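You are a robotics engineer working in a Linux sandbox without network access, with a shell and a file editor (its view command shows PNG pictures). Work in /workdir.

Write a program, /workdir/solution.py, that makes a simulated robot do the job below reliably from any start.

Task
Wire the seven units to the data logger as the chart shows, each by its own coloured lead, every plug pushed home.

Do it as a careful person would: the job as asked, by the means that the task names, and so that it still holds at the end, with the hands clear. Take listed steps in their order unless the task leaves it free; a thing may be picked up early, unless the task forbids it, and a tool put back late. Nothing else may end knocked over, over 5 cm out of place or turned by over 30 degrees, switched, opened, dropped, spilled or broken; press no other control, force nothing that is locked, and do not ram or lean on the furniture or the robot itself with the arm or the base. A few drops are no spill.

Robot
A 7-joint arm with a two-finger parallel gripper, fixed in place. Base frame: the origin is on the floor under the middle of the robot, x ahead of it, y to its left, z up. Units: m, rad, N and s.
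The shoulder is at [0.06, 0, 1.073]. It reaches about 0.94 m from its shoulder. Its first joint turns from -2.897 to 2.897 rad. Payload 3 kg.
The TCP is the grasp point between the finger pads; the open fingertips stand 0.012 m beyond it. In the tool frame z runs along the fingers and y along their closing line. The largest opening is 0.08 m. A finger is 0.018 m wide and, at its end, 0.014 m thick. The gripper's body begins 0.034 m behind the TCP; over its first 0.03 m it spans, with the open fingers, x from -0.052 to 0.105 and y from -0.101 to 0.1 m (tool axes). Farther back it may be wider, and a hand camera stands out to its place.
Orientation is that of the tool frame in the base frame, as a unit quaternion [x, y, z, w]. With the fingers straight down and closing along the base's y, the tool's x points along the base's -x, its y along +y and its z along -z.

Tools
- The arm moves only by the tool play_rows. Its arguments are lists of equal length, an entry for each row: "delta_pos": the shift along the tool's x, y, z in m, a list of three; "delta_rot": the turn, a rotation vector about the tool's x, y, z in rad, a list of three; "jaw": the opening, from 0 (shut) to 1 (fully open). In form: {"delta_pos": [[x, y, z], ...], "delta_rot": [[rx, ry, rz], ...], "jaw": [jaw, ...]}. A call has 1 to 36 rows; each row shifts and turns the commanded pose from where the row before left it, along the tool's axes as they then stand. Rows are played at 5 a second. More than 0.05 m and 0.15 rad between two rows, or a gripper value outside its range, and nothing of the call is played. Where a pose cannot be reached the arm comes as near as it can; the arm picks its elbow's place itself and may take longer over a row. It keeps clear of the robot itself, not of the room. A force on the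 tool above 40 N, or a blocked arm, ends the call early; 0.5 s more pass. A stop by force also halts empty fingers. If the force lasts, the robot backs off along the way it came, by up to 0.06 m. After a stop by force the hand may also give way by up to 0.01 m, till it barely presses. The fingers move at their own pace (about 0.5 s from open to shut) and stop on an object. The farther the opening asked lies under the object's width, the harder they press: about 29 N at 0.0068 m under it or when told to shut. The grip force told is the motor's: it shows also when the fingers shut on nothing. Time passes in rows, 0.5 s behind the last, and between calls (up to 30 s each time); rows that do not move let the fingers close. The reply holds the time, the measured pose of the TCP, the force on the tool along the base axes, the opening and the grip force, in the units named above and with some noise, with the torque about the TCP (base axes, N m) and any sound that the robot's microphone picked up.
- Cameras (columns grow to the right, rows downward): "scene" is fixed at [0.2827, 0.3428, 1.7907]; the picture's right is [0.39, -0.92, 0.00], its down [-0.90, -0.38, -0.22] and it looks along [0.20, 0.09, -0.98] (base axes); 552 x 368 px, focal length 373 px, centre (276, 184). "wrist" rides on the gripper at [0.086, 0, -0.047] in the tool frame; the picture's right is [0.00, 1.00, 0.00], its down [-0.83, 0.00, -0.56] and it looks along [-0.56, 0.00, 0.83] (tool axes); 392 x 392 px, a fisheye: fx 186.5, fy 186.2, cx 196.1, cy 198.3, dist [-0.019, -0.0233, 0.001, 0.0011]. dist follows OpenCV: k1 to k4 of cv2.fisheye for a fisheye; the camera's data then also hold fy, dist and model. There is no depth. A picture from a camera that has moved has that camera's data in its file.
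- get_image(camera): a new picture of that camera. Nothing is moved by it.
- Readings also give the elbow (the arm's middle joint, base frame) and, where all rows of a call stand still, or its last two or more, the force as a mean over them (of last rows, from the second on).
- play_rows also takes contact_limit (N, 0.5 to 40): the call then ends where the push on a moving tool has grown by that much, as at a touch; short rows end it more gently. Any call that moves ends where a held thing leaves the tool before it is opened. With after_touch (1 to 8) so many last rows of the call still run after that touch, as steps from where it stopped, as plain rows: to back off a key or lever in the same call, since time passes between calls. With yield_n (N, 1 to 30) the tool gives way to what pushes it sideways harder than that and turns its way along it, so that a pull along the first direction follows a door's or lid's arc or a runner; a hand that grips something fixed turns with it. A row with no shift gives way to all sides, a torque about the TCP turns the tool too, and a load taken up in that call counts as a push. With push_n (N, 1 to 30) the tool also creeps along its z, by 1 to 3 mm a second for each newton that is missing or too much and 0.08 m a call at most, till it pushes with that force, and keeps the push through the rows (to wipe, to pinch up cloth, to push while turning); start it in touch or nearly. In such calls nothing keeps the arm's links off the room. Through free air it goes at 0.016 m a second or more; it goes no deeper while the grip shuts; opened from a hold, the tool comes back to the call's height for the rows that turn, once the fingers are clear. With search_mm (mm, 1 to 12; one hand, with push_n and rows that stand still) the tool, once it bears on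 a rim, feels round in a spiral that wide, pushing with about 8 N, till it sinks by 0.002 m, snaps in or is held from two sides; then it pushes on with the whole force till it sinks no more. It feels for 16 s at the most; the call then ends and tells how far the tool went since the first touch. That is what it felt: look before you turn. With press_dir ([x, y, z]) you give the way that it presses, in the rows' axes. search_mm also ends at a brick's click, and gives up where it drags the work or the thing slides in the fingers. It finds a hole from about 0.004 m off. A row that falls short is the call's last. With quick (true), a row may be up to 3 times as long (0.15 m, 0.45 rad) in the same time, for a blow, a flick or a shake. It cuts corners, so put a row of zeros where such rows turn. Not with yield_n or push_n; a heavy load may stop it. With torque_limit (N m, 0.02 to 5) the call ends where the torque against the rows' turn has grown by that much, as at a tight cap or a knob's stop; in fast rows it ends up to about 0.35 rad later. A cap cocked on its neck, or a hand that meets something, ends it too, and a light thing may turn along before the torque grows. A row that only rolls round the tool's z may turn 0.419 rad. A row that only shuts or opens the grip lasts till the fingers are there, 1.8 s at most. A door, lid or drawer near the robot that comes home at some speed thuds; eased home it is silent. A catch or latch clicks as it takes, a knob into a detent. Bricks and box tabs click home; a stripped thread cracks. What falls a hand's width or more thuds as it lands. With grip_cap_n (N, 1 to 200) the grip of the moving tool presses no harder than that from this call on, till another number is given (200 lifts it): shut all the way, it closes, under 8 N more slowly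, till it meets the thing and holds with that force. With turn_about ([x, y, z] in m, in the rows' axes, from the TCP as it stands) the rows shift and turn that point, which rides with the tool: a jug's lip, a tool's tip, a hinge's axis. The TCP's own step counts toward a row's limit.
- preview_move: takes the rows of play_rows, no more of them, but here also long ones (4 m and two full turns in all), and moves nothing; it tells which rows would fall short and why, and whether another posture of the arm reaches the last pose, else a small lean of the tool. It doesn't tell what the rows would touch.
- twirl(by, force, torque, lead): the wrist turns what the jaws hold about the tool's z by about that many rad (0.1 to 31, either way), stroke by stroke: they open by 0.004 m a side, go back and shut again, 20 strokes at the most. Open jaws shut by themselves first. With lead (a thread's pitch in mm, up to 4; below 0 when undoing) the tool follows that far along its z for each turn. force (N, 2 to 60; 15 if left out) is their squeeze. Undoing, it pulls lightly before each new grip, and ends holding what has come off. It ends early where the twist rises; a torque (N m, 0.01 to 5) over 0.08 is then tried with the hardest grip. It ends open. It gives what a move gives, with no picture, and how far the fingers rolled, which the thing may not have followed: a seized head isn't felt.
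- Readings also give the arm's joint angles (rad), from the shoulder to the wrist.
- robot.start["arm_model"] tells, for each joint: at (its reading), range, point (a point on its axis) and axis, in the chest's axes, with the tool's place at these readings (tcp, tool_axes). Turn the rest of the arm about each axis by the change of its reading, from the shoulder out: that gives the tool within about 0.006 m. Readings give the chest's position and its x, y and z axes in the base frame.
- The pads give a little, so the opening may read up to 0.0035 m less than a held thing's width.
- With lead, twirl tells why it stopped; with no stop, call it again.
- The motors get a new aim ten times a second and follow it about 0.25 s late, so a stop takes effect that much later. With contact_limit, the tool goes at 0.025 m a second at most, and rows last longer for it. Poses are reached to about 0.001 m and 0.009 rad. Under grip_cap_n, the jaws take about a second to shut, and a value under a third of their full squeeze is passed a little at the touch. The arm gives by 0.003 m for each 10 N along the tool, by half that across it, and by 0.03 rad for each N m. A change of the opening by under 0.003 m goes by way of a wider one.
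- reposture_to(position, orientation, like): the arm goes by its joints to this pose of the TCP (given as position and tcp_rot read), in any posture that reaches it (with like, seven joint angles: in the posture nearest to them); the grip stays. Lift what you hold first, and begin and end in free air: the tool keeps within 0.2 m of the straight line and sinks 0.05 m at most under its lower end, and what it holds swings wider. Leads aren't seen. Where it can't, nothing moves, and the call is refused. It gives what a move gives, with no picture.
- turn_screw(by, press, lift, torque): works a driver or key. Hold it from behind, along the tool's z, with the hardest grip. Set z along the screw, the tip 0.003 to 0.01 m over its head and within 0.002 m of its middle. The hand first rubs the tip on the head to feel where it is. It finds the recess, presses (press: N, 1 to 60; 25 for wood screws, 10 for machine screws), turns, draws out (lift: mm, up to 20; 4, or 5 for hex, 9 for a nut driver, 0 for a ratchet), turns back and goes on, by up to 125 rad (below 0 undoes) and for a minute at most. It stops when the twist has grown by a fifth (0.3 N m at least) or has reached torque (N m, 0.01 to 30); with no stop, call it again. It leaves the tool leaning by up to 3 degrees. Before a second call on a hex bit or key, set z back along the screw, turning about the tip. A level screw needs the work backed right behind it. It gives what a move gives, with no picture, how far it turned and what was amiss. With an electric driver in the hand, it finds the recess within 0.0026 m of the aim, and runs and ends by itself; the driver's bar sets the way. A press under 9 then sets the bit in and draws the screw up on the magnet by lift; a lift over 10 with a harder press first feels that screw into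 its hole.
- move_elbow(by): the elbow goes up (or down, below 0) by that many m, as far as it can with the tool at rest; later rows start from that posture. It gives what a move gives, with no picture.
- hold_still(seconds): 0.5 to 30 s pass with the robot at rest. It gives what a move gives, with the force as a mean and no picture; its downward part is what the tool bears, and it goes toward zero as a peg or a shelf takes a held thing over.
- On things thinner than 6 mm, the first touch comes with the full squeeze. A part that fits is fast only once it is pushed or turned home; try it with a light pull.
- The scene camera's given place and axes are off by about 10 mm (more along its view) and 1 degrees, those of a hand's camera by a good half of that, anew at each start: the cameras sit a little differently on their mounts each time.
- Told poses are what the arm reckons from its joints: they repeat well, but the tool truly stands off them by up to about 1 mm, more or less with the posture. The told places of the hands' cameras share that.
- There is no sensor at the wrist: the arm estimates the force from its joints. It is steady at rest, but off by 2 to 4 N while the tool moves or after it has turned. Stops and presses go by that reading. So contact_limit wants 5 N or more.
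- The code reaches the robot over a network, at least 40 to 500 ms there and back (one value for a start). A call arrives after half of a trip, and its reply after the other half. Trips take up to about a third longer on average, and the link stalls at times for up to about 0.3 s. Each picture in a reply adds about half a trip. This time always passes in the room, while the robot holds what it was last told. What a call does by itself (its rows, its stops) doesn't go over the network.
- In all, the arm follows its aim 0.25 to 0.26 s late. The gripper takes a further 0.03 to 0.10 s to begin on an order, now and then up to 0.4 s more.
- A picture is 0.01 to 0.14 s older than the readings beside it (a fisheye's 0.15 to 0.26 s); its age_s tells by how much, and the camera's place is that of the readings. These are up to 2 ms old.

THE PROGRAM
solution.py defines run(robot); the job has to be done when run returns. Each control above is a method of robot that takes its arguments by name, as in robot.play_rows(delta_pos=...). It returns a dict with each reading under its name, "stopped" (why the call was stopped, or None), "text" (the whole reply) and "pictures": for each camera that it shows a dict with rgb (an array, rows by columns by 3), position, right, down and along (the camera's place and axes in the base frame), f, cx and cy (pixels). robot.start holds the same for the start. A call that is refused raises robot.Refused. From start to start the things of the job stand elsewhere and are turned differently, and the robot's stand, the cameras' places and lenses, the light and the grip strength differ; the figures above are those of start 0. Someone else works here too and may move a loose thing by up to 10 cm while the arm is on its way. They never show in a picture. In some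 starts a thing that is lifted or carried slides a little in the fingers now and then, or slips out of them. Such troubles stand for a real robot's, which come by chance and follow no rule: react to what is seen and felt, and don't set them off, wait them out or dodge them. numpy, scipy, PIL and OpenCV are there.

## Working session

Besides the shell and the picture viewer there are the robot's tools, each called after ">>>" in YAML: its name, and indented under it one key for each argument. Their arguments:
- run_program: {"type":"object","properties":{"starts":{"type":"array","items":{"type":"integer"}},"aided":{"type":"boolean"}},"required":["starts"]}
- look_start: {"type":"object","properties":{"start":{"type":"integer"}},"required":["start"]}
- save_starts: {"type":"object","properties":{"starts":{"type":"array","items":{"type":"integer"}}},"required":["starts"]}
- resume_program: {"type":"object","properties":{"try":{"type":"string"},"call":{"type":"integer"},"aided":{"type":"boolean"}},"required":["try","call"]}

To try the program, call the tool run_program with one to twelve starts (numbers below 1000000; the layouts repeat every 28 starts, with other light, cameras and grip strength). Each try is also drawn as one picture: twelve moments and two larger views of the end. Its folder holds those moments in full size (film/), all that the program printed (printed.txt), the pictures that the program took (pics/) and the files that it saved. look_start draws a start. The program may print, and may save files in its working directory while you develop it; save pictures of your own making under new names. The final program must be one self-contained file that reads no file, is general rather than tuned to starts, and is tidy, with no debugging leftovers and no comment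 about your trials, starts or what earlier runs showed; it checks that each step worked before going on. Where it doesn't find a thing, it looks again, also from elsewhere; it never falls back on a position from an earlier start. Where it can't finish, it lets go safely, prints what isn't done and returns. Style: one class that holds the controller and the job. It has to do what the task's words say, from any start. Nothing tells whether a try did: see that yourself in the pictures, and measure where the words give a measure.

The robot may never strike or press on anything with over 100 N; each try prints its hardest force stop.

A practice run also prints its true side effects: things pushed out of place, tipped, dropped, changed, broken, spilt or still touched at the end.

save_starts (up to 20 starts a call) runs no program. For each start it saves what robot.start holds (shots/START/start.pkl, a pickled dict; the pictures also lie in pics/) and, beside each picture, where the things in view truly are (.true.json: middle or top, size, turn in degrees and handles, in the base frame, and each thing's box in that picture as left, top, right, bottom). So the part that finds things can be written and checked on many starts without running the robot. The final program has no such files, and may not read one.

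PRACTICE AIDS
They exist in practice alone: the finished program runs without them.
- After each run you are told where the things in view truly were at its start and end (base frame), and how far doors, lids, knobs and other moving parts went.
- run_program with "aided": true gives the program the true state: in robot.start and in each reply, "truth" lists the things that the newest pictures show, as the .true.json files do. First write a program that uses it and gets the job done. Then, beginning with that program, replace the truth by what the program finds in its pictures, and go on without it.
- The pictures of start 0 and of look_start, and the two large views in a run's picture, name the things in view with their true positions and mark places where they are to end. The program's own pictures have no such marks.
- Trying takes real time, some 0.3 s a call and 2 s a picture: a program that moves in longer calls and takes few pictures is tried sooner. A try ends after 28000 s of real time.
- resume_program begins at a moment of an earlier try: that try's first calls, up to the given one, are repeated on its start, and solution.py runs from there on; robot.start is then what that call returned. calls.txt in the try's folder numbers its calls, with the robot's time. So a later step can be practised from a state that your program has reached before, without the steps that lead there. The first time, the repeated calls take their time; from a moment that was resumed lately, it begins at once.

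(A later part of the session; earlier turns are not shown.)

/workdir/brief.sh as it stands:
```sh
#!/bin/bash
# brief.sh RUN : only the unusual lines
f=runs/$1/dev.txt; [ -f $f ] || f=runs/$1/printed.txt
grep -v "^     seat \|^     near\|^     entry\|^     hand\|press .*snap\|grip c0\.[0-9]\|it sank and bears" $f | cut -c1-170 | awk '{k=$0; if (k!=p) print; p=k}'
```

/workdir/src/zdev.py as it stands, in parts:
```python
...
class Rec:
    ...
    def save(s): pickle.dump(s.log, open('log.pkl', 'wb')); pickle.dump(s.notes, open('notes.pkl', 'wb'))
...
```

>>> run_program:
  starts: [16,18,19,20,21,22]
  aided: true

```text
start 16: the program ran to its end; ended at 968 s after 745 calls; force stops 0; side effects: none; picture: runs/030_start16/film.png
truly, at the start (base frame, m): red lead middle [0.274, 0.304, 0.743]; red plug middle [0.311, 0.436, 0.746], turned -26.0 degrees; red plug middle [0.354, 0.415, 0.746], turned -26.0 degrees; green lead middle [0.163, 0.471, 0.743]; green plug middle [0.25, 0.574, 0.746], turned -50.0 degrees; green plug middle [0.28, 0.537, 0.746], turned -50.0 degrees; yellow lead middle [0.414, 0.226, 0.744]; yellow plug middle [0.515, 0.307, 0.746], turned -61.0 degrees; yellow plug middle [0.535, 0.297, 0.746], turned -53.0 degrees; blue lead middle [0.418, 0.279, 0.744]; blue plug middle [0.453, 0.413, 0.747], turned -27.0 degrees; blue plug middle [0.492, 0.392, 0.747], turned -25.0 degrees; white lead middle [0.615, 0.015, 0.743]; white plug middle [0.682, 0.132, 0.746], turned -16.0 degrees; white plug middle [0.636, 0.147, 0.746], turned -24.0 degrees; purple lead middle [0.511, 0.102, 0.743]
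truly, at the end (base frame, m): red lead middle [0.37, 0.434, 0.76]; red plug middle [0.32, 0.624, 0.78], turned -45.0 degrees; red plug middle [0.558, 0.387, 0.78], turned -45.0 degrees; green lead middle [0.371, 0.409, 0.761]; green plug middle [0.372, 0.569, 0.78], turned -45.0 degrees; green plug middle [0.529, 0.411, 0.778], turned -45.0 degrees; yellow lead middle [0.452, 0.358, 0.762]; yellow plug middle [0.612, 0.333, 0.78], turned -45.0 degrees; yellow plug middle [0.426, 0.518, 0.78], turned -45.0 degrees; blue lead middle [0.445, 0.319, 0.755]; blue plug middle [0.479, 0.465, 0.78], turned -45.0 degrees; blue plug middle [0.585, 0.359, 0.78], turned -45.0 degrees; white lead middle [0.635, 0.13, 0.755]; white plug middle [0.743, 0.195, 0.778], turned -36.0 degrees; white plug middle [0.664, 0.277, 0.78], turned -45.0 degrees; purple lead middle [0.626, 0.151, 0.759]
FILLED 14 draws 9 pops 0 notes 5

start 18: the program ran to its end; ended at 676 s after 508 calls; force stops 0; side effects: none; picture: runs/030_start18/film.png
truly, at the start (base frame, m): red lead middle [0.498, 0.197, 0.744]; red plug middle [0.622, 0.142, 0.746], turned -123.0 degrees; red plug middle [0.598, 0.1, 0.746], turned -127.0 degrees; green lead middle [0.548, 0.26, 0.743]; green plug middle [0.673, 0.309, 0.746], turned -77.0 degrees; green plug middle [0.683, 0.263, 0.746], turned -86.0 degrees; yellow lead middle [0.544, -0.021, 0.748]; yellow plug middle [0.667, -0.073, 0.746], turned -123.0 degrees; yellow plug middle [0.641, -0.114, 0.746], turned -123.0 degrees; blue lead middle [0.455, -0.041, 0.743]; blue plug middle [0.59, -0.016, 0.747], turned -90.0 degrees; blue plug middle [0.59, -0.064, 0.747], turned -90.0 degrees; white lead middle [0.536, -0.393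, 0.745]; white plug middle [0.666, -0.359, 0.746], turned -65.0 degrees; white plug middle [0.654, -0.334, 0.746], turned -75.0 degrees; purple lead middle [0.548, -0.175, 0.743]
truly, at the end (base frame, m): red lead middle [0.619, 0.093, 0.762]; red plug middle [0.718, 0.265, 0.78], turned -89.0 degrees; red plug middle [0.718, -0.071, 0.78], turned -90.0 degrees; green lead middle [0.617, 0.077, 0.768]; green plug middle [0.715, 0.19, 0.78], turned -90.0 degrees; green plug middle [0.715, -0.033, 0.78], turned -90.0 degrees; yellow lead middle [0.6, -0.016, 0.762]; yellow plug middle [0.718, 0.115, 0.78], turned -90.0 degrees; yellow plug middle [0.718, -0.147, 0.78], turned -90.0 degrees; blue lead middle [0.589, -0.028, 0.756]; blue plug middle [0.717, 0.04, 0.78], turned -90.0 degrees; blue plug middle [0.717, -0.109, 0.78], turned -90.0 degrees; white lead middle [0.587, -0.273, 0.757]; white plug middle [0.716, -0.335, 0.78], turned -90.0 degrees; white plug middle [0.716, -0.223, 0.78], turned -90.0 degrees; purple lead middle [0.596, -0.298, 0.76]
FILLED 14 draws 4 pops 0 notes 1

start 19: the program ran to its end; ended at 852 s after 632 calls; force stops 1, the hardest at 45 N; side effects: none; picture: runs/030_start19/film.png
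truly, at the start (base frame, m): red lead middle [0.304, 0.437, 0.744]; red plug middle [0.396, 0.543, 0.746], turned -49.0 degrees; red plug middle [0.422, 0.502, 0.746], turned -50.0 degrees; green lead middle [0.15, 0.569, 0.743]; green plug middle [0.278, 0.61, 0.746], turned -83.0 degrees; green plug middle [0.285, 0.563, 0.746], turned -83.0 degrees; yellow lead middle [0.521, 0.266, 0.743]; yellow plug middle [0.596, 0.382, 0.746], turned -43.0 degrees; yellow plug middle [0.631, 0.349, 0.746], turned -43.0 degrees; blue lead middle [0.356, 0.378, 0.744]; blue plug middle [0.473, 0.44, 0.747], turned -65.0 degrees; blue plug middle [0.495, 0.398, 0.747], turned -72.0 degrees; white lead middle [0.647, 0.112, 0.743]; white plug middle [0.762, 0.187, 0.746], turned -48.0 degrees; white plug middle [0.727, 0.218, 0.746], turned -43.0 degrees; purple lead middle [0.582, 0.131, 0.744]
truly, at the end (base frame, m): red lead middle [0.41, 0.469, 0.763]; red plug middle [0.356, 0.659, 0.78], turned -44.0 degrees; red plug middle [0.593, 0.422, 0.78], turned -45.0 degrees; green lead middle [0.403, 0.439, 0.759]; green plug middle [0.407, 0.605, 0.78], turned -45.0 degrees; green plug middle [0.565, 0.447, 0.78], turned -45.0 degrees; yellow lead middle [0.482, 0.379, 0.763]; yellow plug middle [0.46, 0.552, 0.78], turned -45.0 degrees; yellow plug middle [0.647, 0.368, 0.78], turned -46.0 degrees; blue lead middle [0.47, 0.362, 0.756]; blue plug middle [0.514, 0.5, 0.78], turned -45.0 degrees; blue plug middle [0.62, 0.394, 0.78], turned -46.0 degrees; white lead middle [0.643, 0.186, 0.759]; white plug middle [0.778, 0.234, 0.78], turned -45.0 degrees; white plug middle [0.699, 0.312, 0.78], turned -45.0 degrees; purple lead middle [0.667, 0.175, 0.759]
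FILLED 14 draws 7 pops 0 notes 4

start 20: the program ran to its end; ended at 1025 s after 593 calls; force stops 0; side effects: none; picture: runs/030_start20/film.png
truly, at the start (base frame, m): red lead middle [0.276, 0.484, 0.744]; red plug middle [0.377, 0.578, 0.746], turned -56.0 degrees; red plug middle [0.402, 0.537, 0.746], turned -59.0 degrees; green lead middle [0.252, 0.494, 0.744]; green plug middle [0.284, 0.626, 0.746], turned -22.0 degrees; green plug middle [0.323, 0.606, 0.746], turned -26.0 degrees; yellow lead middle [0.451, 0.336, 0.743]; yellow plug middle [0.559, 0.419, 0.746], turned -64.0 degrees; yellow plug middle [0.584, 0.377, 0.746], turned -64.0 degrees; blue lead middle [0.351, 0.32, 0.743]; blue plug middle [0.43, 0.432, 0.747], turned -46.0 degrees; blue plug middle [0.464, 0.397, 0.747], turned -42.0 degrees; white lead middle [0.58, 0.109, 0.743]; white plug middle [0.686, 0.192, 0.746], turned -42.0 degrees; white plug middle [0.65, 0.224, 0.746], turned -42.0 degrees; purple lead middle [0.482, 0.183, 0.743]
truly, at the end (base frame, m): red lead middle [0.368, 0.505, 0.764]; red plug middle [0.32, 0.695, 0.78], turned -45.0 degrees; red plug middle [0.558, 0.457, 0.78], turned -45.0 degrees; green lead middle [0.366, 0.477, 0.758]; green plug middle [0.371, 0.64, 0.78], turned -45.0 degrees; green plug middle [0.53, 0.482, 0.78], turned -45.0 degrees; yellow lead middle [0.45, 0.403, 0.76]; yellow plug middle [0.425, 0.587, 0.78], turned -45.0 degrees; yellow plug middle [0.612, 0.403, 0.78], turned -45.0 degrees; blue lead middle [0.437, 0.397, 0.757]; blue plug middle [0.479, 0.535, 0.78], turned -45.0 degrees; blue plug middle [0.585, 0.43, 0.78], turned -45.0 degrees; white lead middle [0.615, 0.215, 0.757];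 white plug middle [0.743, 0.269, 0.78], turned -45.0 degrees; white plug middle [0.664, 0.348, 0.78], turned -45.0 degrees; purple lead middle [0.631, 0.211, 0.761]
FILLED 14 draws 5 pops 1 notes 1

start 21: the program ran to its end; ended at 923 s after 576 calls; force stops 0; side effects: none; picture: runs/030_start21/film.png
truly, at the start (base frame, m): red lead middle [0.262, 0.435, 0.743]; red plug middle [0.379, 0.506, 0.746], turned -69.0 degrees; red plug middle [0.397, 0.461, 0.746], turned -69.0 degrees; green lead middle [0.191, 0.537, 0.743]; green plug middle [0.316, 0.588, 0.746], turned -78.0 degrees; green plug middle [0.326, 0.542, 0.746], turned -78.0 degrees; yellow lead middle [0.477, 0.325, 0.743]; yellow plug middle [0.579, 0.417, 0.746], turned -59.0 degrees; yellow plug middle [0.605, 0.376, 0.746], turned -53.0 degrees; blue lead middle [0.473, 0.311, 0.745]; blue plug middle [0.485, 0.449, 0.747], turned -15.0 degrees; blue plug middle [0.531, 0.433, 0.747], turned -14.0 degrees; white lead middle [0.597, 0.072, 0.744]; white plug middle [0.709, 0.149, 0.746], turned -46.0 degrees; white plug middle [0.675, 0.181, 0.746], turned -44.0 degrees; purple lead middle [0.604, 0.151, 0.743]
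truly, at the end (base frame, m): red lead middle [0.405, 0.47, 0.765]; red plug middle [0.356, 0.66, 0.78], turned -45.0 degrees; red plug middle [0.593, 0.422, 0.78], turned -45.0 degrees; green lead middle [0.402, 0.44, 0.759]; green plug middle [0.407, 0.605, 0.78], turned -45.0 degrees; green plug middle [0.565, 0.447, 0.78], turned -45.0 degrees; yellow lead middle [0.477, 0.377, 0.762]; yellow plug middle [0.462, 0.554, 0.78], turned -45.0 degrees; yellow plug middle [0.647, 0.368, 0.78], turned -45.0 degrees; blue lead middle [0.48, 0.355, 0.757]; blue plug middle [0.514, 0.5, 0.78], turned -45.0 degrees; blue plug middle [0.62, 0.395, 0.78], turned -45.0 degrees; white lead middle [0.652, 0.178, 0.757]; white plug middle [0.778, 0.234, 0.78], turned -45.0 degrees; white plug middle [0.699, 0.312, 0.779], turned -45.0 degrees; purple lead middle [0.665, 0.177, 0.759]
FILLED 14 draws 5 pops 1 notes 3

start 22: the program ran to its end; ended at 48 s after 37 calls; force stops 0; side effects: none; picture: runs/030_start22/film.png
truly, at the start (base frame, m): red lead middle [0.283, 0.404, 0.743]; red plug middle [0.377, 0.505, 0.746], turned -53.0 degrees; red plug middle [0.406, 0.466, 0.746], turned -53.0 degrees; green lead middle [0.18, 0.497, 0.743]; green plug middle [0.277, 0.591, 0.746], turned -56.0 degrees; green plug middle [0.304, 0.551, 0.746], turned -56.0 degrees; yellow lead middle [0.44, 0.23, 0.743]; yellow plug middle [0.506, 0.351, 0.746], turned -39.0 degrees; yellow plug middle [0.543, 0.321, 0.746], turned -39.0 degrees; blue lead middle [0.363, 0.305, 0.743]; blue plug middle [0.45, 0.411, 0.747], turned -49.0 degrees; blue plug middle [0.481, 0.375, 0.747], turned -49.0 degrees; white lead middle [0.572, 0.034, 0.744]; white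 plug middle [0.66, 0.136, 0.746], turned -29.0 degrees; white plug middle [0.619, 0.161, 0.746], turned -31.0 degrees; purple lead middle [0.549, 0.127, 0.743]
truly, at the end (base frame, m): red lead middle [0.283, 0.404, 0.743]; green lead middle [0.18, 0.497, 0.743]; yellow lead middle [0.44, 0.23, 0.743]; yellow plug middle [0.506, 0.351, 0.746], turned -39.0 degrees; yellow plug middle [0.543, 0.321, 0.746], turned -39.0 degrees; blue lead middle [0.363, 0.305, 0.743]; blue plug middle [0.45, 0.411, 0.747], turned -49.0 degrees; blue plug middle [0.481, 0.375, 0.747], turned -49.0 degrees; white lead middle [0.572, 0.034, 0.744]; white plug middle [0.66, 0.136, 0.746], turned -29.0 degrees; white plug middle [0.619, 0.161, 0.746], turned -31.0 degrees; purple lead middle [0.549, 0.127, 0.743]; purple plug middle [0.649, 0.227, 0.747], turned -19.0 degrees; purple plug middle [0.603, 0.243, 0.747], turned -19.0 degrees; orange lead middle [0.651, 0.031, 0.743]; orange plug middle [0.785, 0.026, 0.746], turned -84.0 degrees
FILLED 0 draws 0 pops 0 notes 0
```

```bash
cd /workdir; cat runs/030_start22/dev.txt; ls runs/030_start22/pics; cat src/e_chart.py
```

```text
the chart could not be read
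Not done: no unit is wired.
000_scene.json
000_scene.png
000_wrist.json
000_wrist.png
003_wrist.json
003_wrist.png
006_wrist.json
006_wrist.png
008_wrist.json
008_wrist.png
010_wrist.json
010_wrist.png
013_wrist.json
013_wrist.png
016_wrist.json
016_wrist.png
018_wrist.json
018_wrist.png
021_wrist.json
021_wrist.png
024_wrist.json
024_wrist.png
028_wrist.json
028_wrist.png
031_wrist.json
031_wrist.png
034_wrist.json
034_wrist.png
038_wrist.json
038_wrist.png
041_wrist.json
041_wrist.png

    # ---------------------------------------------------------------- reading the chart

    @staticmethod
    def likeness(ink, word):
        """How well a word or a digit is found in a strip of the chart."""
        sheet = cv2.putText(np.zeros((120, 600), np.uint8), word, (20, 90), cv2.FONT_HERSHEY_SIMPLEX, 2.5, 255, 7)
        left, top, width, height = cv2.boundingRect(sheet)
        size, stretches = (DIGIT_SIZE, [1.0]) if word.isdigit() else (LETTER_SIZE, np.arange(0.85, 1.35, 0.04))
        prints = [cv2.resize(sheet[top:top + height, left:left + width], (round(stretch * size * width / height), size),
                             interpolation=cv2.INTER_AREA).astype(np.float32) for stretch in stretches]
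        return max(cv2.matchTemplate(ink, cv2.GaussianBlur(np.pad(own, 3), (0, 0), 1.6), cv2.TM_CCOEFF_NORMED).max()
                   for own in prints)

    @staticmethod
    def colour_bars(sheet):
        """The ends of each coloured bar on a picture of the chart, from the top down."""
        hue, depth, _ = cv2.split(cv2.cvtColor(sheet / np.median(sheet[40:160, 230:430], (0, 1)), cv2.COLOR_RGB2HSV))
        nearest = np.argmin([np.abs((hue - own + 180) % 360 - 180) for own in HUES.values()], 0)
        bars = []
        for i, colour in enumerate(HUES):
            mask = cv2.morphologyEx(np.uint8((nearest == i) & (depth > 0.3)), cv2.MORPH_OPEN, np.ones((5, 41)))
            _, labels, stats, _ = cv2.connectedComponentsWithStats(mask)
            sizes = stats[:, cv2.CC_STAT_AREA] * (stats[:, cv2.CC_STAT_HEIGHT] < 30)
            if sizes.any():
                rows, columns = np.nonzero(labels == sizes.argmax())
                ends = columns.mean() + np.array([-1, 1]) * np.sqrt(3) * columns.std()
                bars.append((rows.mean(), colour, np.column_stack([ends, np.polyval(np.polyfit(columns, rows, 1), ends)])))
        return [bar[1:] for bar in sorted(bars, key=lambda bar: bar[0])]

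    def chart_in(self, view):
        """The unit and the port of each lead as a picture of the chart gives them, or None."""
        board = self.grid(np.arange(-0.33, 0.27, 0.001), 0.0, np.arange(0.27, -0.04, -0.001))
        board[..., 1] = CHART_FOOT + CHART_LEAN * board[..., 2]
        sheet = self.pick(view.rgb, self.project(view, board), cv2.INTER_CUBIC).clip(1, 255)
        bars, best = self.colour_bars(sheet), (-np.inf, None)
        for gap in range(len(LEADS) if len(bars) == len(HUES) else 0):
            colours = [colour for colour, _ in bars]
            colours.insert(gap, "white")
            ends = np.array([[x, PITCH * (row + 1)] for row in range(len(LEADS)) if row != gap for x in BAR], float)
            seen = np.vstack([bar for _, bar in bars])
            warp = cv2.findHomography(seen, ends)[0]
            if warp is None or np.abs(cv2.perspectiveTransform(seen[None], warp) - ends)[..., 1].max() > 4:
                continue
            page = cv2.warpPerspective(sheet.max(2), warp, (640, 8 * PITCH), flags=cv2.INTER_CUBIC)
            ink = 1 - page / (cv2.morphologyEx(page, cv2.MORPH_CLOSE, np.ones((25, 25))) + 1)
            lines = [ink[PITCH * row + PITCH // 2:PITCH * (row + 1) + PITCH // 2] for row in range(len(LEADS))]
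            columns, scores = [], []
            for sockets, column in ((UNITS, NAME_COLUMN), (PORTS, PORT_COLUMN)):
                table = np.array([[self.likeness(line[:, column], socket.name.replace("port ", ""))
                                   - 9 * (socket.kind != LEADS[colour]) for socket in sockets]
                                  for line, colour in zip(lines, colours)])
                rows, picks = linear_sum_assignment(-table)
                columns.append([sockets[i] for i in picks])
                scores += list(table[rows, picks])
            best = max(best, (min(scores), dict(zip(colours, zip(*columns)))), key=lambda reading: reading[0])
        return best[1] if best[0] > 0.45 else None

    def read_chart(self):
        """Read the chart from several places, until two readings agree."""
        readings = []
        for eye, tilt in CHART_VIEWS:
            chart = self.chart_in(self.hover(eye, tilt))
            if chart and chart in readings:
                self.chart = chart
                return
            readings.append(chart)
        raise self.Failed("the chart could not be read")
```

```bash
cd /workdir && for s in 16 18 19 20 21; do echo "== $s"; ./brief.sh 030_start$s; done
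```

```text
== 16
     touch [0.0, -200.0, 0.0] 0.1 [-1.9, 1.5, -0.8] 0.74 0.7521
frame [0.6202 0.3407 0.7401] mount [-1.4, -2.1, -1.3, 6.9, -0.1, -1.5]
order ('yellow', 'blue', 'purple', 'white', 'red', 'green', 'orange') {('yellow', 'blue'): 2.0, ('yellow', 'red'): 0.3, ('purple', 'white'): 0.5, ('white', 'orange'): 1.8
[65] t=85 yellow->port 4 at [-30.0, -94.0] -8 m0.95 grip c18.9 h-8 d6 sh RUN50 hold 2.1 b48 (c1.0 h-8 d48)
[65] t=85 yellow->BUMPER at [-50.5, -100.7] -17 m0.96 grip c6.2 h-17 d6 sh RUN20 hold 1.4 b32 (c0.3 h-17 d32)
   DRAW [65] t=85 yellow [-50.5, -100.7] 1.4 b32 (c0.3 h-17 d32) to [-0.5, -180.0]
     search [-0.6, 1.6, -0.1] snap [1.0, 0.1, 0.2]
     search [-0.7, -1.6, 0.2] snap [3.9, -1.3, -1.6]
[335] t=451 green->port 1 at [-378.6, -100.5] -7 m0.94 grip c2.0 h-7 d6 RUN20 hold None
[360] t=484 green->port 1 at [-380.8, -73.2] 60 m0.90 grip None hold 14.1 b48 (c11.0 h12 d48 AS40)
   DRAW [360] t=484 green [-380.8, -73.2] 14.1 b48 (c11.0 h12 d48 AS40) to [-400.8, -130.0]
[383] t=513 green->port 1 at [-362.4, -123.6] -51 m0.78 grip c1.0 h-51 d6 RUN20 hold None
   UNKINK [395] t=529 [-401.2, -186.2, 3.7] c0.0
the fingers closed to 0.0113 m on the green plug
     search [-0.5, 2.2, -2.0] snap [0.8, 2.5, 0.7]
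[446] t=606 orange->port 7 at [248.3, -133.1] -76 m0.94 grip c2.0 h-58 d0 AS20 hold None
[475] t=646 orange->port 7 at [360.6, -72.8] -95 m0.95 grip None hold 8.8 b160 (c0.5 h-32 d153 fl3)
   DRAW [475] t=646 orange [360.6, -72.8] 8.8 b160 (c0.5 h-32 d153 fl3) to [183.3, -151.0]
[500] t=672 orange->port 7 at [341.4, -21.3] -47 m0.82 grip None hold 9.4 b140 (c1.8 h-38 d140 AS30)
   DRAW [500] t=672 orange [341.4, -21.3] 9.4 b140 (c1.8 h-38 d140 AS30) to [182.2, -114.8]
[519] t=697 orange->port 7 at [309.6, -13.4] -54 m0.90 grip None hold 6.8 b128 (c1.7 h-34 d127 AS30 fl2)
   DRAW [519] t=697 orange [309.6, -13.4] 6.8 b128 (c1.7 h-34 d127 AS30 fl2) to [249.5, -205.4]
the orange cable no longer lies where it did
[532] t=710 orange->port 7 at [309.8, -11.9] -55 m0.86 grip None hold 7.2 b116 (c1.8 h-23 d115 AS40)
   DRAW [532] t=710 orange [309.8, -11.9] 7.2 b116 (c1.8 h-23 d115 AS40) to [249.8, -194.8]
[554] t=739 orange->port 7 at [321.5, -49.1] -34 m0.83 grip c9.3 h-8 d6 RUN50 hold 2.8 b52 (c0.3 h-31 d52)
   DRAW [554] t=739 orange [321.5, -49.1] 2.8 b52 (c0.3 h-31 d52) to [236.3, -186.9]
   REFIT orange [273.8, -40.9, -23.1] m0.07
[600] t=792 orange->port 7 at [90.2, -52.0] 48 m0.00 grip None hold 3.8 b40 (c1.7 h17 d37)
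   DRAW [600] t=792 orange [90.2, -52.0] 3.8 b40 (c1.7 h17 d37) to [150.2, -80.0]
   REFIT orange [180.7, -93.3, 16.7] m0.92
[623] t=820 orange->port 7 at [180.7, -93.3] -57 m0.92 grip c2.3 h-31 d3 RUN20 hold 1.8 b28 (c0.5 h-40 d28 fl3)
     press [0.9, -3.9, -3.0]  [-0.8, -1.5, 2.7]
the fingers found no plug in port 7
[656] t=862 orange->port 7 at [130.3, -23.9] 29 m0.95 grip None hold 2.2 b44 (c0.5 h15 d44)
   DRAW [656] t=862 orange [130.3, -23.9] 2.2 b44 (c0.5 h15 d44) to [140.3, -80.0]
[676] t=887 orange->port 7 at [146.4, -32.9] 23 m0.95 grip c4.1 h-2 d2 hold 2.7 b40 (c0.5 h9 d40)
something lies in the way of the fingers at the orange plug
[694] t=906 orange->port 7 at [146.2, -32.7] 24 m0.94 grip c5.1 h-2 d2 hold 2.7 b40 (c0.5 h10 d40)
something lies in the way of the fingers at the orange plug
[712] t=926 orange->port 7 at [146.3, -32.7] 24 m0.94 grip c8.4 h-2 d2 hold 2.7 b40 (c0.5 h9 d40)
== 18
     touch [8.0, -68.0, 0.0] -1.0 [-0.1, 0.7, 1.4] 0.7415 0.7525
frame [ 0.7296 -0.1475  0.7405] mount [2.3, -3.4, -4.7, 10.9, -0.3, 4.2]
order ('purple', 'yellow', 'blue', 'white', 'orange', 'red', 'green') {('purple', 'white'): 0.4, ('purple', 'orange'): 0.3, ('yellow', 'blue'): 1.7, ('yellow', 'red'): 0.
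[162] t=220 blue->port 3 at [-83.3, -141.6] 1 m0.91 grip c1.1 h1 d1 hold None
[187] t=253 blue->port 3 at [-75.6, -137.4] -25 m0.91 grip c1.8 h-17 d0 AS-30 hold None
[213] t=289 white->SONAR at [211.7, -63.8] 24 m0.99 grip c20.7 h15 d3 sh RUN35 hold 3.6 b28 (c1.0 h27 d28)
[213] t=289 white->port 6 at [185.5, -75.8] 15 m0.99 grip c5.1 h15 d6 RUN35 hold 1.0 b28 (c0.3 h15 d28)
   DRAW [213] t=289 white [185.5, -75.8] 1.0 b28 (c0.3 h15 d28) to [145.5, -80.0]
[386] t=522 green->port 1 at [-413.8, -30.0] 12 m0.88 grip c169.6 h4 d6 hold 3.5 b48 (c1.7 h15 d48 AS-30)
[417] t=560 green->port 1 at [-410.3, -40.2] 32 m0.93 grip c124.2 h6 d6 RUN35 hold 4.5 b68 (c1.4 h32 d68 AS-30)
   DRAW [417] t=560 green [-410.3, -40.2] 4.5 b68 (c1.4 h32 d68 AS-30) to [-402.8, -181.7]
[439] t=588 green->port 1 at [-459.4, -117.7] 79 m0.94 grip None hold 1.7 b28 (c0.9 h50 d28)
   DRAW [439] t=588 green [-459.4, -117.7] 1.7 b28 (c0.9 h50 d28) to [-499.4, -120.0]
something lies in the way of the fingers at the green lead
[456] t=607 green->port 1 at [-459.6, -117.5] 79 m0.95 grip None hold 1.8 b44 (c0.9 h50 d44)
   DRAW [456] t=607 green [-459.6, -117.5] 1.8 b44 (c0.9 h50 d44) to [-499.6, -120.0]
== 19
     touch [48.0, -184.0, 0.0] -0.4 [-0.4, -0.1, 1.0] 0.7407 0.7523
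frame [0.6556 0.3755 0.7403] mount [-1.3, -1.9, 8.1, -1.2, -0.4, -2.7]
order ('yellow', 'purple', 'blue', 'red', 'green', 'white', 'orange') {('yellow', 'red'): 1.2, ('purple', 'white'): 0.7, ('purple', 'orange'): 0.4, ('blue', 'red'): 1.0, 
[90] t=124 yellow->port 4 at [-2.8, -37.7] -35 m0.92 grip c1.6 h-9 d6 hold None
     press [0.0, -2.4, -2.8]  [-1.1, -1.6, 1.8]
     regrip [-0.1, 3.8, 0.1] snap [-1.7, -23.3, 6.5]
[220] t=303 red->port 2 at [-228.4, -42.2] 41 m0.93 grip None hold 3.4 b28 (c1.8 h-2 d28 AS-10 fl8)
[245] t=337 red->port 2 at [-230.7, -35.2] 29 m0.91 grip c32.4 h4 d6 RUN20 hold 2.9 b40 (c0.7 h26 d40 fl11)
   DRAW [245] t=337 red [-230.7, -35.2] 2.9 b40 (c0.7 h26 d40 fl11) to [-300.7, -80.0]
[265] t=363 red->port 2 at [-294.9, -54.2] 56 m0.83 grip None hold 7.5 b26 (c4.8 h13 d25 AS-30 fl9)
   DRAW [265] t=363 red [-294.9, -54.2] 7.5 b26 (c4.8 h13 d25 AS-30 fl9) to [-274.9, -130.0]
the fingers closed to 0.0000 m on the red lead
[282] t=384 red->port 2 at [-267.6, -41.2] 44 m0.81 grip None hold 6.7 b152 (c0.9 h-71 d137)
   DRAW [282] t=384 red [-267.6, -41.2] 6.7 b152 (c0.9 h-71 d137) to [-296.4, -217.2]
[301] t=410 red->port 2 at [-254.2, -81.3] 50 m0.87 grip c4.9 h24 d2 AS-30 hold 3.0 b116 (c0.3 h-33 d101)
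   [310] t=427.4 stop: stopped in row 12: the force on the tool passed its limit at 45 N (the readings  [-6.5, 10.1, -1.3]
the red plug slipped or caught on its way
   REFIT red [-141.4, -86.2, 12.6] m0.78
[326] t=444 red->port 2 at [-141.4, -86.2] 9 m0.78 grip c7.1 h9 d6 AS40 hold 5.1 b-25 (c0.5 h-5 d24)
the fingers closed to 0.0000 m on the red plug
   REFIT red [-147.5, -86.6, 11.6] m0.78
[344] t=466 red->port 2 at [-147.5, -86.6] 4 m0.78 grip c5.9 h4 d6 AS40 hold 3.7 b116 (c0.3 h-56 d106)
the fingers closed to 0.0000 m on the red plug
[363] t=489 red->port 2 at [-151.3, -88.3] 7 m0.75 grip c5.7 h7 d6 AS40 hold 3.6 b116 (c0.3 h-56 d105)
   DRAW [363] t=489 red [-151.3, -88.3] 3.6 b116 (c0.3 h-56 d105) to [-288.9, -220.9]
[382] t=515 green->port 1 at [-393.5, -130.3] -37 m0.90 grip c4.1 h-20 d0 AS40 hold 1.1 b36 (c0.3 h-37 d36)
[407] t=551 green->port 1 at [-381.5, -81.4] 59 m0.95 grip None hold 3.5 b96 (c0.3 h39 d95)
   DRAW [407] t=551 green [-381.5, -81.4] 3.5 b96 (c0.3 h39 d95) to [-316.5, -191.6]
[426] t=574 green->port 1 at [-361.8, -98.0] 50 m0.94 grip c6.9 h33 d1 hold 2.2 b48 (c1.1 h47 d48 AS10)
   DRAW [426] t=574 green [-361.8, -98.0] 2.2 b48 (c1.1 h47 d48 AS10) to [-301.8, -110.0]
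     search [-0.4, -0.1, -0.2] snap [-2.1, -2.5, -2.4]
[576] t=774 red->port 2 at [-184.5, -129.1] 11 m0.91 grip c23.6 h11 d0 AS-40 hold 4.3 b104 (c0.3 h-57 d92)
   DRAW [576] t=774 red [-184.5, -129.1] 4.3 b104 (c0.3 h-57 d92) to [-323.8, -243.9]
[598] t=802 red->port 2 at [-205.9, -198.3] -33 m0.94 grip c2.8 h-33 d6 sh RUN20 hold 1.3 b28 (c0.3 h-33 d27 fl12)
     search [-0.9, -0.6, 2.1] snap [0.9, 0.2, -0.1]
== 20
     touch [28.0, -84.0, 0.0] -0.5 [0.0, -0.4, -0.4] 0.7411 0.7526
frame [0.62   0.411  0.7406] mount [-2.7, -4.5, -4.7, -2.5, -2.5, 5.2]
order ('yellow', 'white', 'blue', 'orange', 'green', 'red', 'purple') {('yellow', 'blue'): 1.3, ('yellow', 'red'): 1.5, ('white', 'purple'): 0.4, ('green', 'red'): 1.9}
[87] t=153 yellow->port 4 at [-5.6, -54.4] -39 m0.92 grip c1.2 h-14 d2 hold None
[162] t=282 blue->port 3 at [-153.4, -64.5] -29 m0.92 grip c38.9 h-12 d1 sh RUN50 hold 3.6 b180 (c0.3 h28 d161)
[162] t=282 blue->port 3 at [-175.2, -78.5] -11 m0.86 grip c6.6 h-19 d6 sh RUN20 hold 4.0 b14 (c2.9 h-25 d14 sh AS-20)
   DRAW [162] t=282 blue [-153.4, -64.5] 3.6 b180 (c0.3 h28 d161) to [-93.9, -285.4]
[184] t=320 blue->port 3 at [-202.1, -132.2] 21 m0.73 grip c15.7 h46 d1 sh AS-30 hold 2.8 b84 (c0.3 h18 d84)
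   DRAW [184] t=320 blue [-202.1, -132.2] 2.8 b84 (c0.3 h18 d84) to [-187.4, -263.1]
[203] t=350 blue->port 3 at [-187.7, -125.7] 22 m0.62 grip c6.9 h13 d0 AS40 hold 3.7 b124 (c0.3 h36 d123)
   REFIT blue [-187.1, -121.6, 6.3] m0.38
[255] t=439 blue->port 3 at [-189.2, -120.5] 84 m0.00 grip None hold 11.2 b64 (c4.7 h23 d61)
   DRAW [255] t=439 blue [-189.2, -120.5] 11.2 b64 (c4.7 h23 d61) to [-68.9, -145.1]
[274] t=472 blue->port 3 at [-161.0, -125.2] 81 m0.90 grip None hold 4.3 b80 (c0.4 h21 d74)
   DRAW [274] t=472 blue [-161.0, -125.2] 4.3 b80 (c0.4 h21 d74) to [-122.6, -269.9]
   [282] HEARD ['heard: pop']
the yellow plug has come out of port 4
[338] t=574 blue->port 3 at [-199.5, -180.9] 111 m0.91 grip c1.7 h94 d6 hold None
[463] t=795 red->port 2 at [-242.8, -66.4] -7 m0.88 grip c3.6 h-7 d6 RUN50 hold 1.7 b40 (c0.3 h-7 d40)
[488] t=840 red->port 2 at [-243.4, -66.8] -8 m0.86 grip c4.2 h-8 d6 RUN50 hold 1.5 b36 (c0.3 h-11 d36)
   DRAW [488] t=840 red [-243.4, -66.8] 1.5 b36 (c0.3 h-11 d36) to [-263.4, -110.0]
[535] t=920 purple->TRACKER at [63.7, -124.6] 11 m0.95 grip c2.5 h11 d0 AS-10 hold None
[560] t=964 purple->TRACKER at [66.0, -121.7] 21 m0.95 grip c2.1 h38 d3 AS-40 hold None
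== 21
     touch [0.0, -180.0, 0.0] -1.9 [-1.6, -0.2, -0.5] 0.7424 0.7525
frame [0.6553 0.3773 0.7405] mount [-1.0, 6.7, -7.3, 7.4, -2.3, 2.4]
order ('blue', 'white', 'purple', 'yellow', 'green', 'red', 'orange') {('blue', 'yellow'): 1.2, ('white', 'purple'): 1.5, ('purple', 'orange'): 0.3, ('yellow', 'red'): 0.
[115] t=186 white->port 6 at [152.3, -124.7] 0 m0.99 grip c1.0 h0 d3 sh hold None
[140] t=228 white->port 6 at [149.7, -123.8] -5 m0.99 grip c1.1 h-5 d3 sh hold None
[165] t=268 purple->TRACKER at [97.1, -62.3] 21 m0.92 grip c1.8 h12 d3 sh AS20 hold None
[216] t=351 yellow->BUMPER at [-84.2, -28.1] -13 m0.93 grip None hold 1.0 b3 (c0.7 h1 d3)
   DRAW [216] t=351 yellow [-84.2, -28.1] 1.0 b3 (c0.7 h1 d3) to [-84.2, -80.0]
something lies in the way of the fingers at the yellow lead
[233] t=374 yellow->BUMPER at [-83.9, -28.4] -14 m0.94 grip c3.9 h3 d6 hold 1.1 b32 (c0.3 h-14 d32)
[233] t=374 yellow->port 4 at [-36.1, -39.0] -11 m0.74 grip c147.2 h-2 d6 RUN35 hold 3.9 b28 (c1.7 h-8 d28 AS-30)
   DRAW [233] t=374 yellow [-83.9, -28.4] 1.1 b32 (c0.3 h-14 d32) to [-83.9, -80.0]
[253] t=405 yellow->port 4 at [-43.5, -62.4] -10 m0.80 grip c1.5 h-10 d2 AS40 hold None
[284] t=453 yellow->port 4 at [-38.2, -50.5] -26 m0.78 grip c53.6 h-9 d6 AS-40 hold 3.6 b36 (c1.4 h-21 d36 AS-30 fl2)
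   DRAW [284] t=453 yellow [-38.2, -50.5] 3.6 b36 (c1.4 h-21 d36 AS-30 fl2) to [1.8, -80.0]
the yellow cable no longer lies where it did
[309] t=489 yellow->port 4 at [-36.6, -49.4] -27 m0.92 grip c62.1 h-10 d6 AS40 hold 4.1 b56 (c1.4 h-24 d56 AS-30)
   DRAW [309] t=489 yellow [-36.6, -49.4] 4.1 b56 (c1.4 h-24 d56 AS-30) to [-19.4, -179.7]
   [319] HEARD ['heard: pop']
the blue plug has come out of port 3
[370] t=580 yellow->port 4 at [106.4, -75.6] -77 m0.92 grip None hold 6.7 b88 (c1.7 h-28 d88)
   DRAW [370] t=580 yellow [106.4, -75.6] 6.7 b88 (c1.7 h-28 d88) to [-15.7, -202.3]
[491] t=780 red->BEACON at [-296.6, -87.5] 30 m0.96 grip c3.8 h21 d1 AS20 hold 6.3 b26 (c4.0 h30 d26 AS-40)
```

```bash
cd /workdir && cat runs/030_start16/dev.txt | grep -v "near" | cut -c1-170 | head -120; cat runs/030_start16/printed.txt | tail -20; ls runs/030_start16
```

```text
     touch [0.0, -200.0, 0.0] 0.1 [-1.9, 1.5, -0.8] 0.74 0.7521
frame [0.6202 0.3407 0.7401] mount [-1.4, -2.1, -1.3, 6.9, -0.1, -1.5]
order ('yellow', 'blue', 'purple', 'white', 'red', 'green', 'orange') {('yellow', 'blue'): 2.0, ('yellow', 'red'): 0.3, ('purple', 'white'): 0.5, ('white', 'orange'): 1.8
[65] t=85 yellow->port 4 at [-30.0, -94.0] -8 m0.95 grip c18.9 h-8 d6 sh RUN50 hold 2.1 b48 (c1.0 h-8 d48)
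[65] t=85 yellow->BUMPER at [-50.5, -100.7] -17 m0.96 grip c6.2 h-17 d6 sh RUN20 hold 1.4 b32 (c0.3 h-17 d32)
   DRAW [65] t=85 yellow [-50.5, -100.7] 1.4 b32 (c0.3 h-17 d32) to [-0.5, -180.0]
[85] t=112 yellow->port 4 at [-0.1, -176.4] -16 m0.95 grip c0.0 h-16 d2 hold None
[85] t=112 yellow->BUMPER at [-37.9, -159.1] 2 m0.95 grip c0.0 h2 d2 hold None
     hand BUMPER tilt 14 w 0.0113 [([0.5, 2.6, -0.1], 90)]
     entry [-0.5, -5.3, -0.2]  [-0.8, -1.1, 0.3]
     press [-0.3, -0.2, -0.2] snap [-3.6, -3.7, -0.8]
[110] t=149 yellow->port 4 at [-26.5, -159.9] -83 m0.94 grip c0.0 h-83 d3 hold None
     hand port 4 tilt 14 w 0.0113 [([1.1, 2.5, 0.9], 90)]
     entry [-0.6, -4.1, 0.5]  [-0.4, 1.6, -4.3]
     press [-0.5, 0.8, 0.2] snap [-2.4, -4.1, -1.2]
[135] t=187 blue->CAMERA at [-169.2, -69.4] 19 m0.94 grip c0.0 h19 d3 hold None
[135] t=187 blue->port 3 at [-125.6, -56.4] 19 m0.95 grip c0.1 h11 d3 hold None
     hand port 3 tilt 14 w 0.0154 [([-0.5, 2.9, -0.1], 89)]
     entry [-1.0, -6.0, 0.3]  [-0.4, -1.3, 0.1]
     press [-0.3, -0.7, 0.1] snap [-5.2, 0.6, -0.6]
[160] t=219 blue->CAMERA at [-168.3, -68.8] 23 m0.94 grip c0.1 h15 d2 hold None
     hand CAMERA tilt 14 w 0.0154 [([0.4, 1.6, -0.5], 90)]
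     entry [-0.6, -4.1, -0.3]  [-0.1, -0.6, 0.8]
     press [-0.2, 0.7, 0.1] snap [-1.8, -19.8, 5.4]
[185] t=252 purple->TRACKER at [79.7, -111.7] 16 m0.95 grip c0.0 h16 d3 hold None
[185] t=252 purple->port 5 at [33.1, -124.7] 16 m0.94 grip c0.0 h16 d2 hold None
     hand TRACKER tilt 14 w 0.0154 []
     entry [-0.4, -4.1, -0.2]  [-0.5, -3.3, 0.3]
     press [-0.1, 1.3, 0.0] snap [-6.2, -16.0, 0.6]
[210] t=286 purple->port 5 at [34.0, -121.1] 48 m0.96 grip c0.0 h48 d2 hold None
     hand port 5 tilt 14 w 0.0154 []
     entry [-0.6, -4.5, 0.0]  [-0.9, 1.8, -1.5]
     press [-0.3, -0.3, -0.1] snap [3.0, -3.5, 1.3]
[235] t=320 white->SONAR at [190.8, -104.1] 29 m0.99 grip c0.0 h29 d3 hold None
[235] t=320 white->port 6 at [147.3, -125.3] 21 m0.98 grip c0.0 h21 d3 hold None
     hand port 6 tilt 14 w 0.0173 [([1.5, -1.1, 0.9], 91)]
     entry [0.4, -7.7, 0.7]  [2.2, -0.2, 0.0]
   [248] t=342.1 stop: stopped in row 2: it sank and bears again, or is held from two sides; the comman [0.8, -0.6, 0.2]
     search [-0.6, 1.6, -0.1] snap [1.0, 0.1, 0.2]
[260] t=352 white->SONAR at [189.2, -62.9] 29 m0.99 grip c0.5 h12 d3 hold None
     hand SONAR tilt 14 w 0.0173 [([1.7, 1.7, 0.9], 90)]
     entry [-0.2, -8.2, -0.3]  [1.8, -0.6, -0.4]
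   [273] t=372.4 stop: stopped in row 2: it sank and bears again, or is held from two sides; the comman [1.8, -3.7, -1.6]
     search [-0.7, -1.6, 0.2] snap [3.9, -1.3, -1.6]
[285] t=384 red->port 2 at [-239.7, -137.9] 20 m0.96 grip c0.0 h20 d2 hold None
[285] t=384 red->BEACON at [-285.2, -154.1] 20 m0.94 grip c0.0 h20 d2 hold None
     hand port 2 tilt 14 w 0.0113 [([0.7, 2.5, -0.1], 90)]
     entry [-0.5, -4.9, -0.5]  [-1.1, 0.3, 0.7]
     press [-0.5, -0.1, -0.4] snap [-4.3, -4.3, 1.5]
[310] t=418 red->BEACON at [-283.7, -150.4] 52 m0.95 grip c0.0 h52 d2 hold None
     hand BEACON tilt 14 w 0.0113 [([-0.1, 1.9, -0.1], 90)]
     entry [-0.4, -4.5, 0.2]  [1.1, 0.4, -0.8]
     press [-0.8, -0.1, -0.1] snap [0.1, 0.8, 1.6]
[335] t=451 green->FORCE at [-426.9, -97.0] -5 m0.94 grip c0.0 h-5 d2 hold None
[335] t=451 green->port 1 at [-378.6, -100.5] -7 m0.94 grip c2.0 h-7 d6 RUN20 hold None
     hand FORCE tilt 14 w 0.0175 [([1.3, -0.3, 0.9], 91)]
     entry [-0.6, -3.8, -0.8]  [-0.9, -0.9, 0.1]
     press [-0.2, 0.7, -0.8] snap [-2.1, -17.4, -1.2]
[360] t=484 green->port 1 at [-380.8, -73.2] 60 m0.90 grip None hold 14.1 b48 (c11.0 h12 d48 AS40)
   DRAW [360] t=484 green [-380.8, -73.2] 14.1 b48 (c11.0 h12 d48 AS40) to [-400.8, -130.0]
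[383] t=513 green->port 1 at [-362.4, -123.6] -51 m0.78 grip c1.0 h-51 d6 RUN20 hold None
   UNKINK [395] t=529 [-401.2, -186.2, 3.7] c0.0
the fingers closed to 0.0113 m on the green plug
[418] t=554 green->port 1 at [-440.1, -134.6] 31 m0.95 grip c0.0 h31 d2 hold None
     hand port 1 tilt 14 w 0.0177 [([1.2, -0.2, -0.1], 95)]
     entry [0.1, -8.1, -0.3]  [-0.9, -0.6, 1.1]
   [434] t=594.4 stop: stopped in row 2: it sank and bears again, or is held from two sides; the comman [2.4, 1.2, 0.7]
     search [-0.5, 2.2, -2.0] snap [0.8, 2.5, 0.7]
[446] t=606 orange->12 V at [284.9, -196.3] -84 m0.96 grip c0.0 h-84 d2 hold None
[446] t=606 orange->port 7 at [248.3, -133.1] -76 m0.94 grip c2.0 h-58 d0 AS20 hold None
     hand 12 V tilt 14 w 0.0122 []
     entry [-0.7, -2.5, -0.7]  [0.6, -0.1, 0.0]
     press [-0.4, 1.4, -0.6] snap [-7.8, -14.3, 4.6]
[475] t=646 orange->port 7 at [360.6, -72.8] -95 m0.95 grip None hold 8.8 b160 (c0.5 h-32 d153 fl3)
   DRAW [475] t=646 orange [360.6, -72.8] 8.8 b160 (c0.5 h-32 d153 fl3) to [183.3, -151.0]
[500] t=672 orange->port 7 at [341.4, -21.3] -47 m0.82 grip None hold 9.4 b140 (c1.8 h-38 d140 AS30)
   DRAW [500] t=672 orange [341.4, -21.3] 9.4 b140 (c1.8 h-38 d140 AS30) to [182.2, -114.8]
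[519] t=697 orange->port 7 at [309.6, -13.4] -54 m0.90 grip None hold 6.8 b128 (c1.7 h-34 d127 AS30 fl2)
   DRAW [519] t=697 orange [309.6, -13.4] 6.8 b128 (c1.7 h-34 d127 AS30 fl2) to [249.5, -205.4]
the orange cable no longer lies where it did
[532] t=710 orange->port 7 at [309.8, -11.9] -55 m0.86 grip None hold 7.2 b116 (c1.8 h-23 d115 AS40)
   DRAW [532] t=710 orange [309.8, -11.9] 7.2 b116 (c1.8 h-23 d115 AS40) to [249.8, -194.8]
[554] t=739 orange->port 7 at [321.5, -49.1] -34 m0.83 grip c9.3 h-8 d6 RUN50 hold 2.8 b52 (c0.3 h-31 d52)
   DRAW [554] t=739 orange [321.5, -49.1] 2.8 b52 (c0.3 h-31 d52) to [236.3, -186.9]
   REFIT orange [273.8, -40.9, -23.1] m0.07
[600] t=792 orange->port 7 at [90.2, -52.0] 48 m0.00 grip None hold 3.8 b40 (c1.7 h17 d37)
   DRAW [600] t=792 orange [90.2, -52.0] 3.8 b40 (c1.7 h17 d37) to [150.2, -80.0]
   REFIT orange [180.7, -93.3, 16.7] m0.92
[623] t=820 orange->port 7 at [180.7, -93.3] -57 m0.92 grip c2.3 h-31 d3 RUN20 hold 1.8 b28 (c0.5 h-40 d28 fl3)
     hand port 7 tilt 14 w 0.0124 []
     entry [0.9, -7.4, -0.1]  [0.1, -0.9, -2.2]
     press [0.9, -3.9, -3.0]  [-0.8, -1.5, 2.7]
the fingers found no plug in port 7
[656] t=862 orange->port 7 at [130.3, -23.9] 29 m0.95 grip None hold 2.2 b44 (c0.5 h15 d44)
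   DRAW [656] t=862 orange [130.3, -23.9] 2.2 b44 (c0.5 h15 d44) to [140.3, -80.0]
[676] t=887 orange->port 7 at [146.4, -32.9] 23 m0.95 grip c4.1 h-2 d2 hold 2.7 b40 (c0.5 h9 d40)
something lies in the way of the fingers at the orange plug
[694] t=906 orange->port 7 at [146.2, -32.7] 24 m0.94 grip c5.1 h-2 d2 hold 2.7 b40 (c0.5 h10 d40)
something lies in the way of the fingers at the orange plug
[712] t=926 orange->port 7 at [146.3, -32.7] 24 m0.94 grip c8.4 h-2 d2 hold 2.7 b40 (c0.5 h9 d40)
     hand port 7 tilt 13 w 0.012 []
     entry [-0.4, -4.4, -0.0]  [-3.1, 0.6, -0.2]
     press [-0.4, 0.4, 0.1] snap [-6.8, -19.4, 8.1]
     seat BEACON [-0.1, -0.2, -1.3] m0.92
     seat FORCE [0.6, 0.3, -0.9] m0.96
     seat BUMPER [-0.2, 1.2, 0.2] m0.96
     seat CAMERA [0.5, 0.5, -1.4] m0.95
     seat port 4 [-0.3, 1.2, -1.0] m0.95
     seat port 3 [-0.5, 1.1, -1.0] m0.96
     seat port 2 [-1.1, 1.0, -0.1] m0.95
     seat port 1 [-0.7, 0.2, -1.4] m0.91
     seat port 5 [0.0, 0.4, -1.8] m0.95
     seat port 6 [0.2, -1.3, -0.5] m0.98
     seat port 7 [0.6, 0.2, -0.2] m0.96
     seat TRACKER [-0.9, 0.9, -1.6] m0.95
     seat SONAR [1.4, -1.3, -3.2] m0.65
     seat 12 V [-0.2, 1.6, -0.9] m0.96
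FILLED 14 draws 9 pops 0 notes 5 
cal.pkl
calls.txt
dev.txt
film
film.png
log.pkl
notes.pkl
pics
printed.txt
solution.py
```

```bash
cd /workdir && cat t27.py; python3 - <<'EOF'
from PIL import Image
ims=[Image.open(f'runs/030_start22/pics/{n:03d}_wrist.png').resize((588,588)) for n in (24,28,31,34,38,41)]
W=Image.new('RGB',(588*3,588*2))
for i,im in enumerate(ims): W.paste(im,(588*(i%3),588*(i//3)))
W.save('v/a.png')
EOF
```

```text
from off import *
w,log=load('runs/'+sys.argv[1]); ims=[]
for n in map(int,sys.argv[2:]):
    r=log[n][2]; p=r.get('pictures',{}).get('wrist')
    if p is None: print(n,'no pic',log[n][0]); continue
    im=cv2.resize(p['rgb'][...,::-1],None,fx=1.5,fy=1.5,interpolation=cv2.INTER_CUBIC); cv2.putText(im,str(n),(5,20),0,0.7,(0,255,255),2); ims.append(im)
while len(ims)%3: ims.append(ims[0]*0)
cv2.imwrite('v/a.png',np.vstack([np.hstack(ims[i:i+3]) for i in range(0,len(ims),3)]))
```

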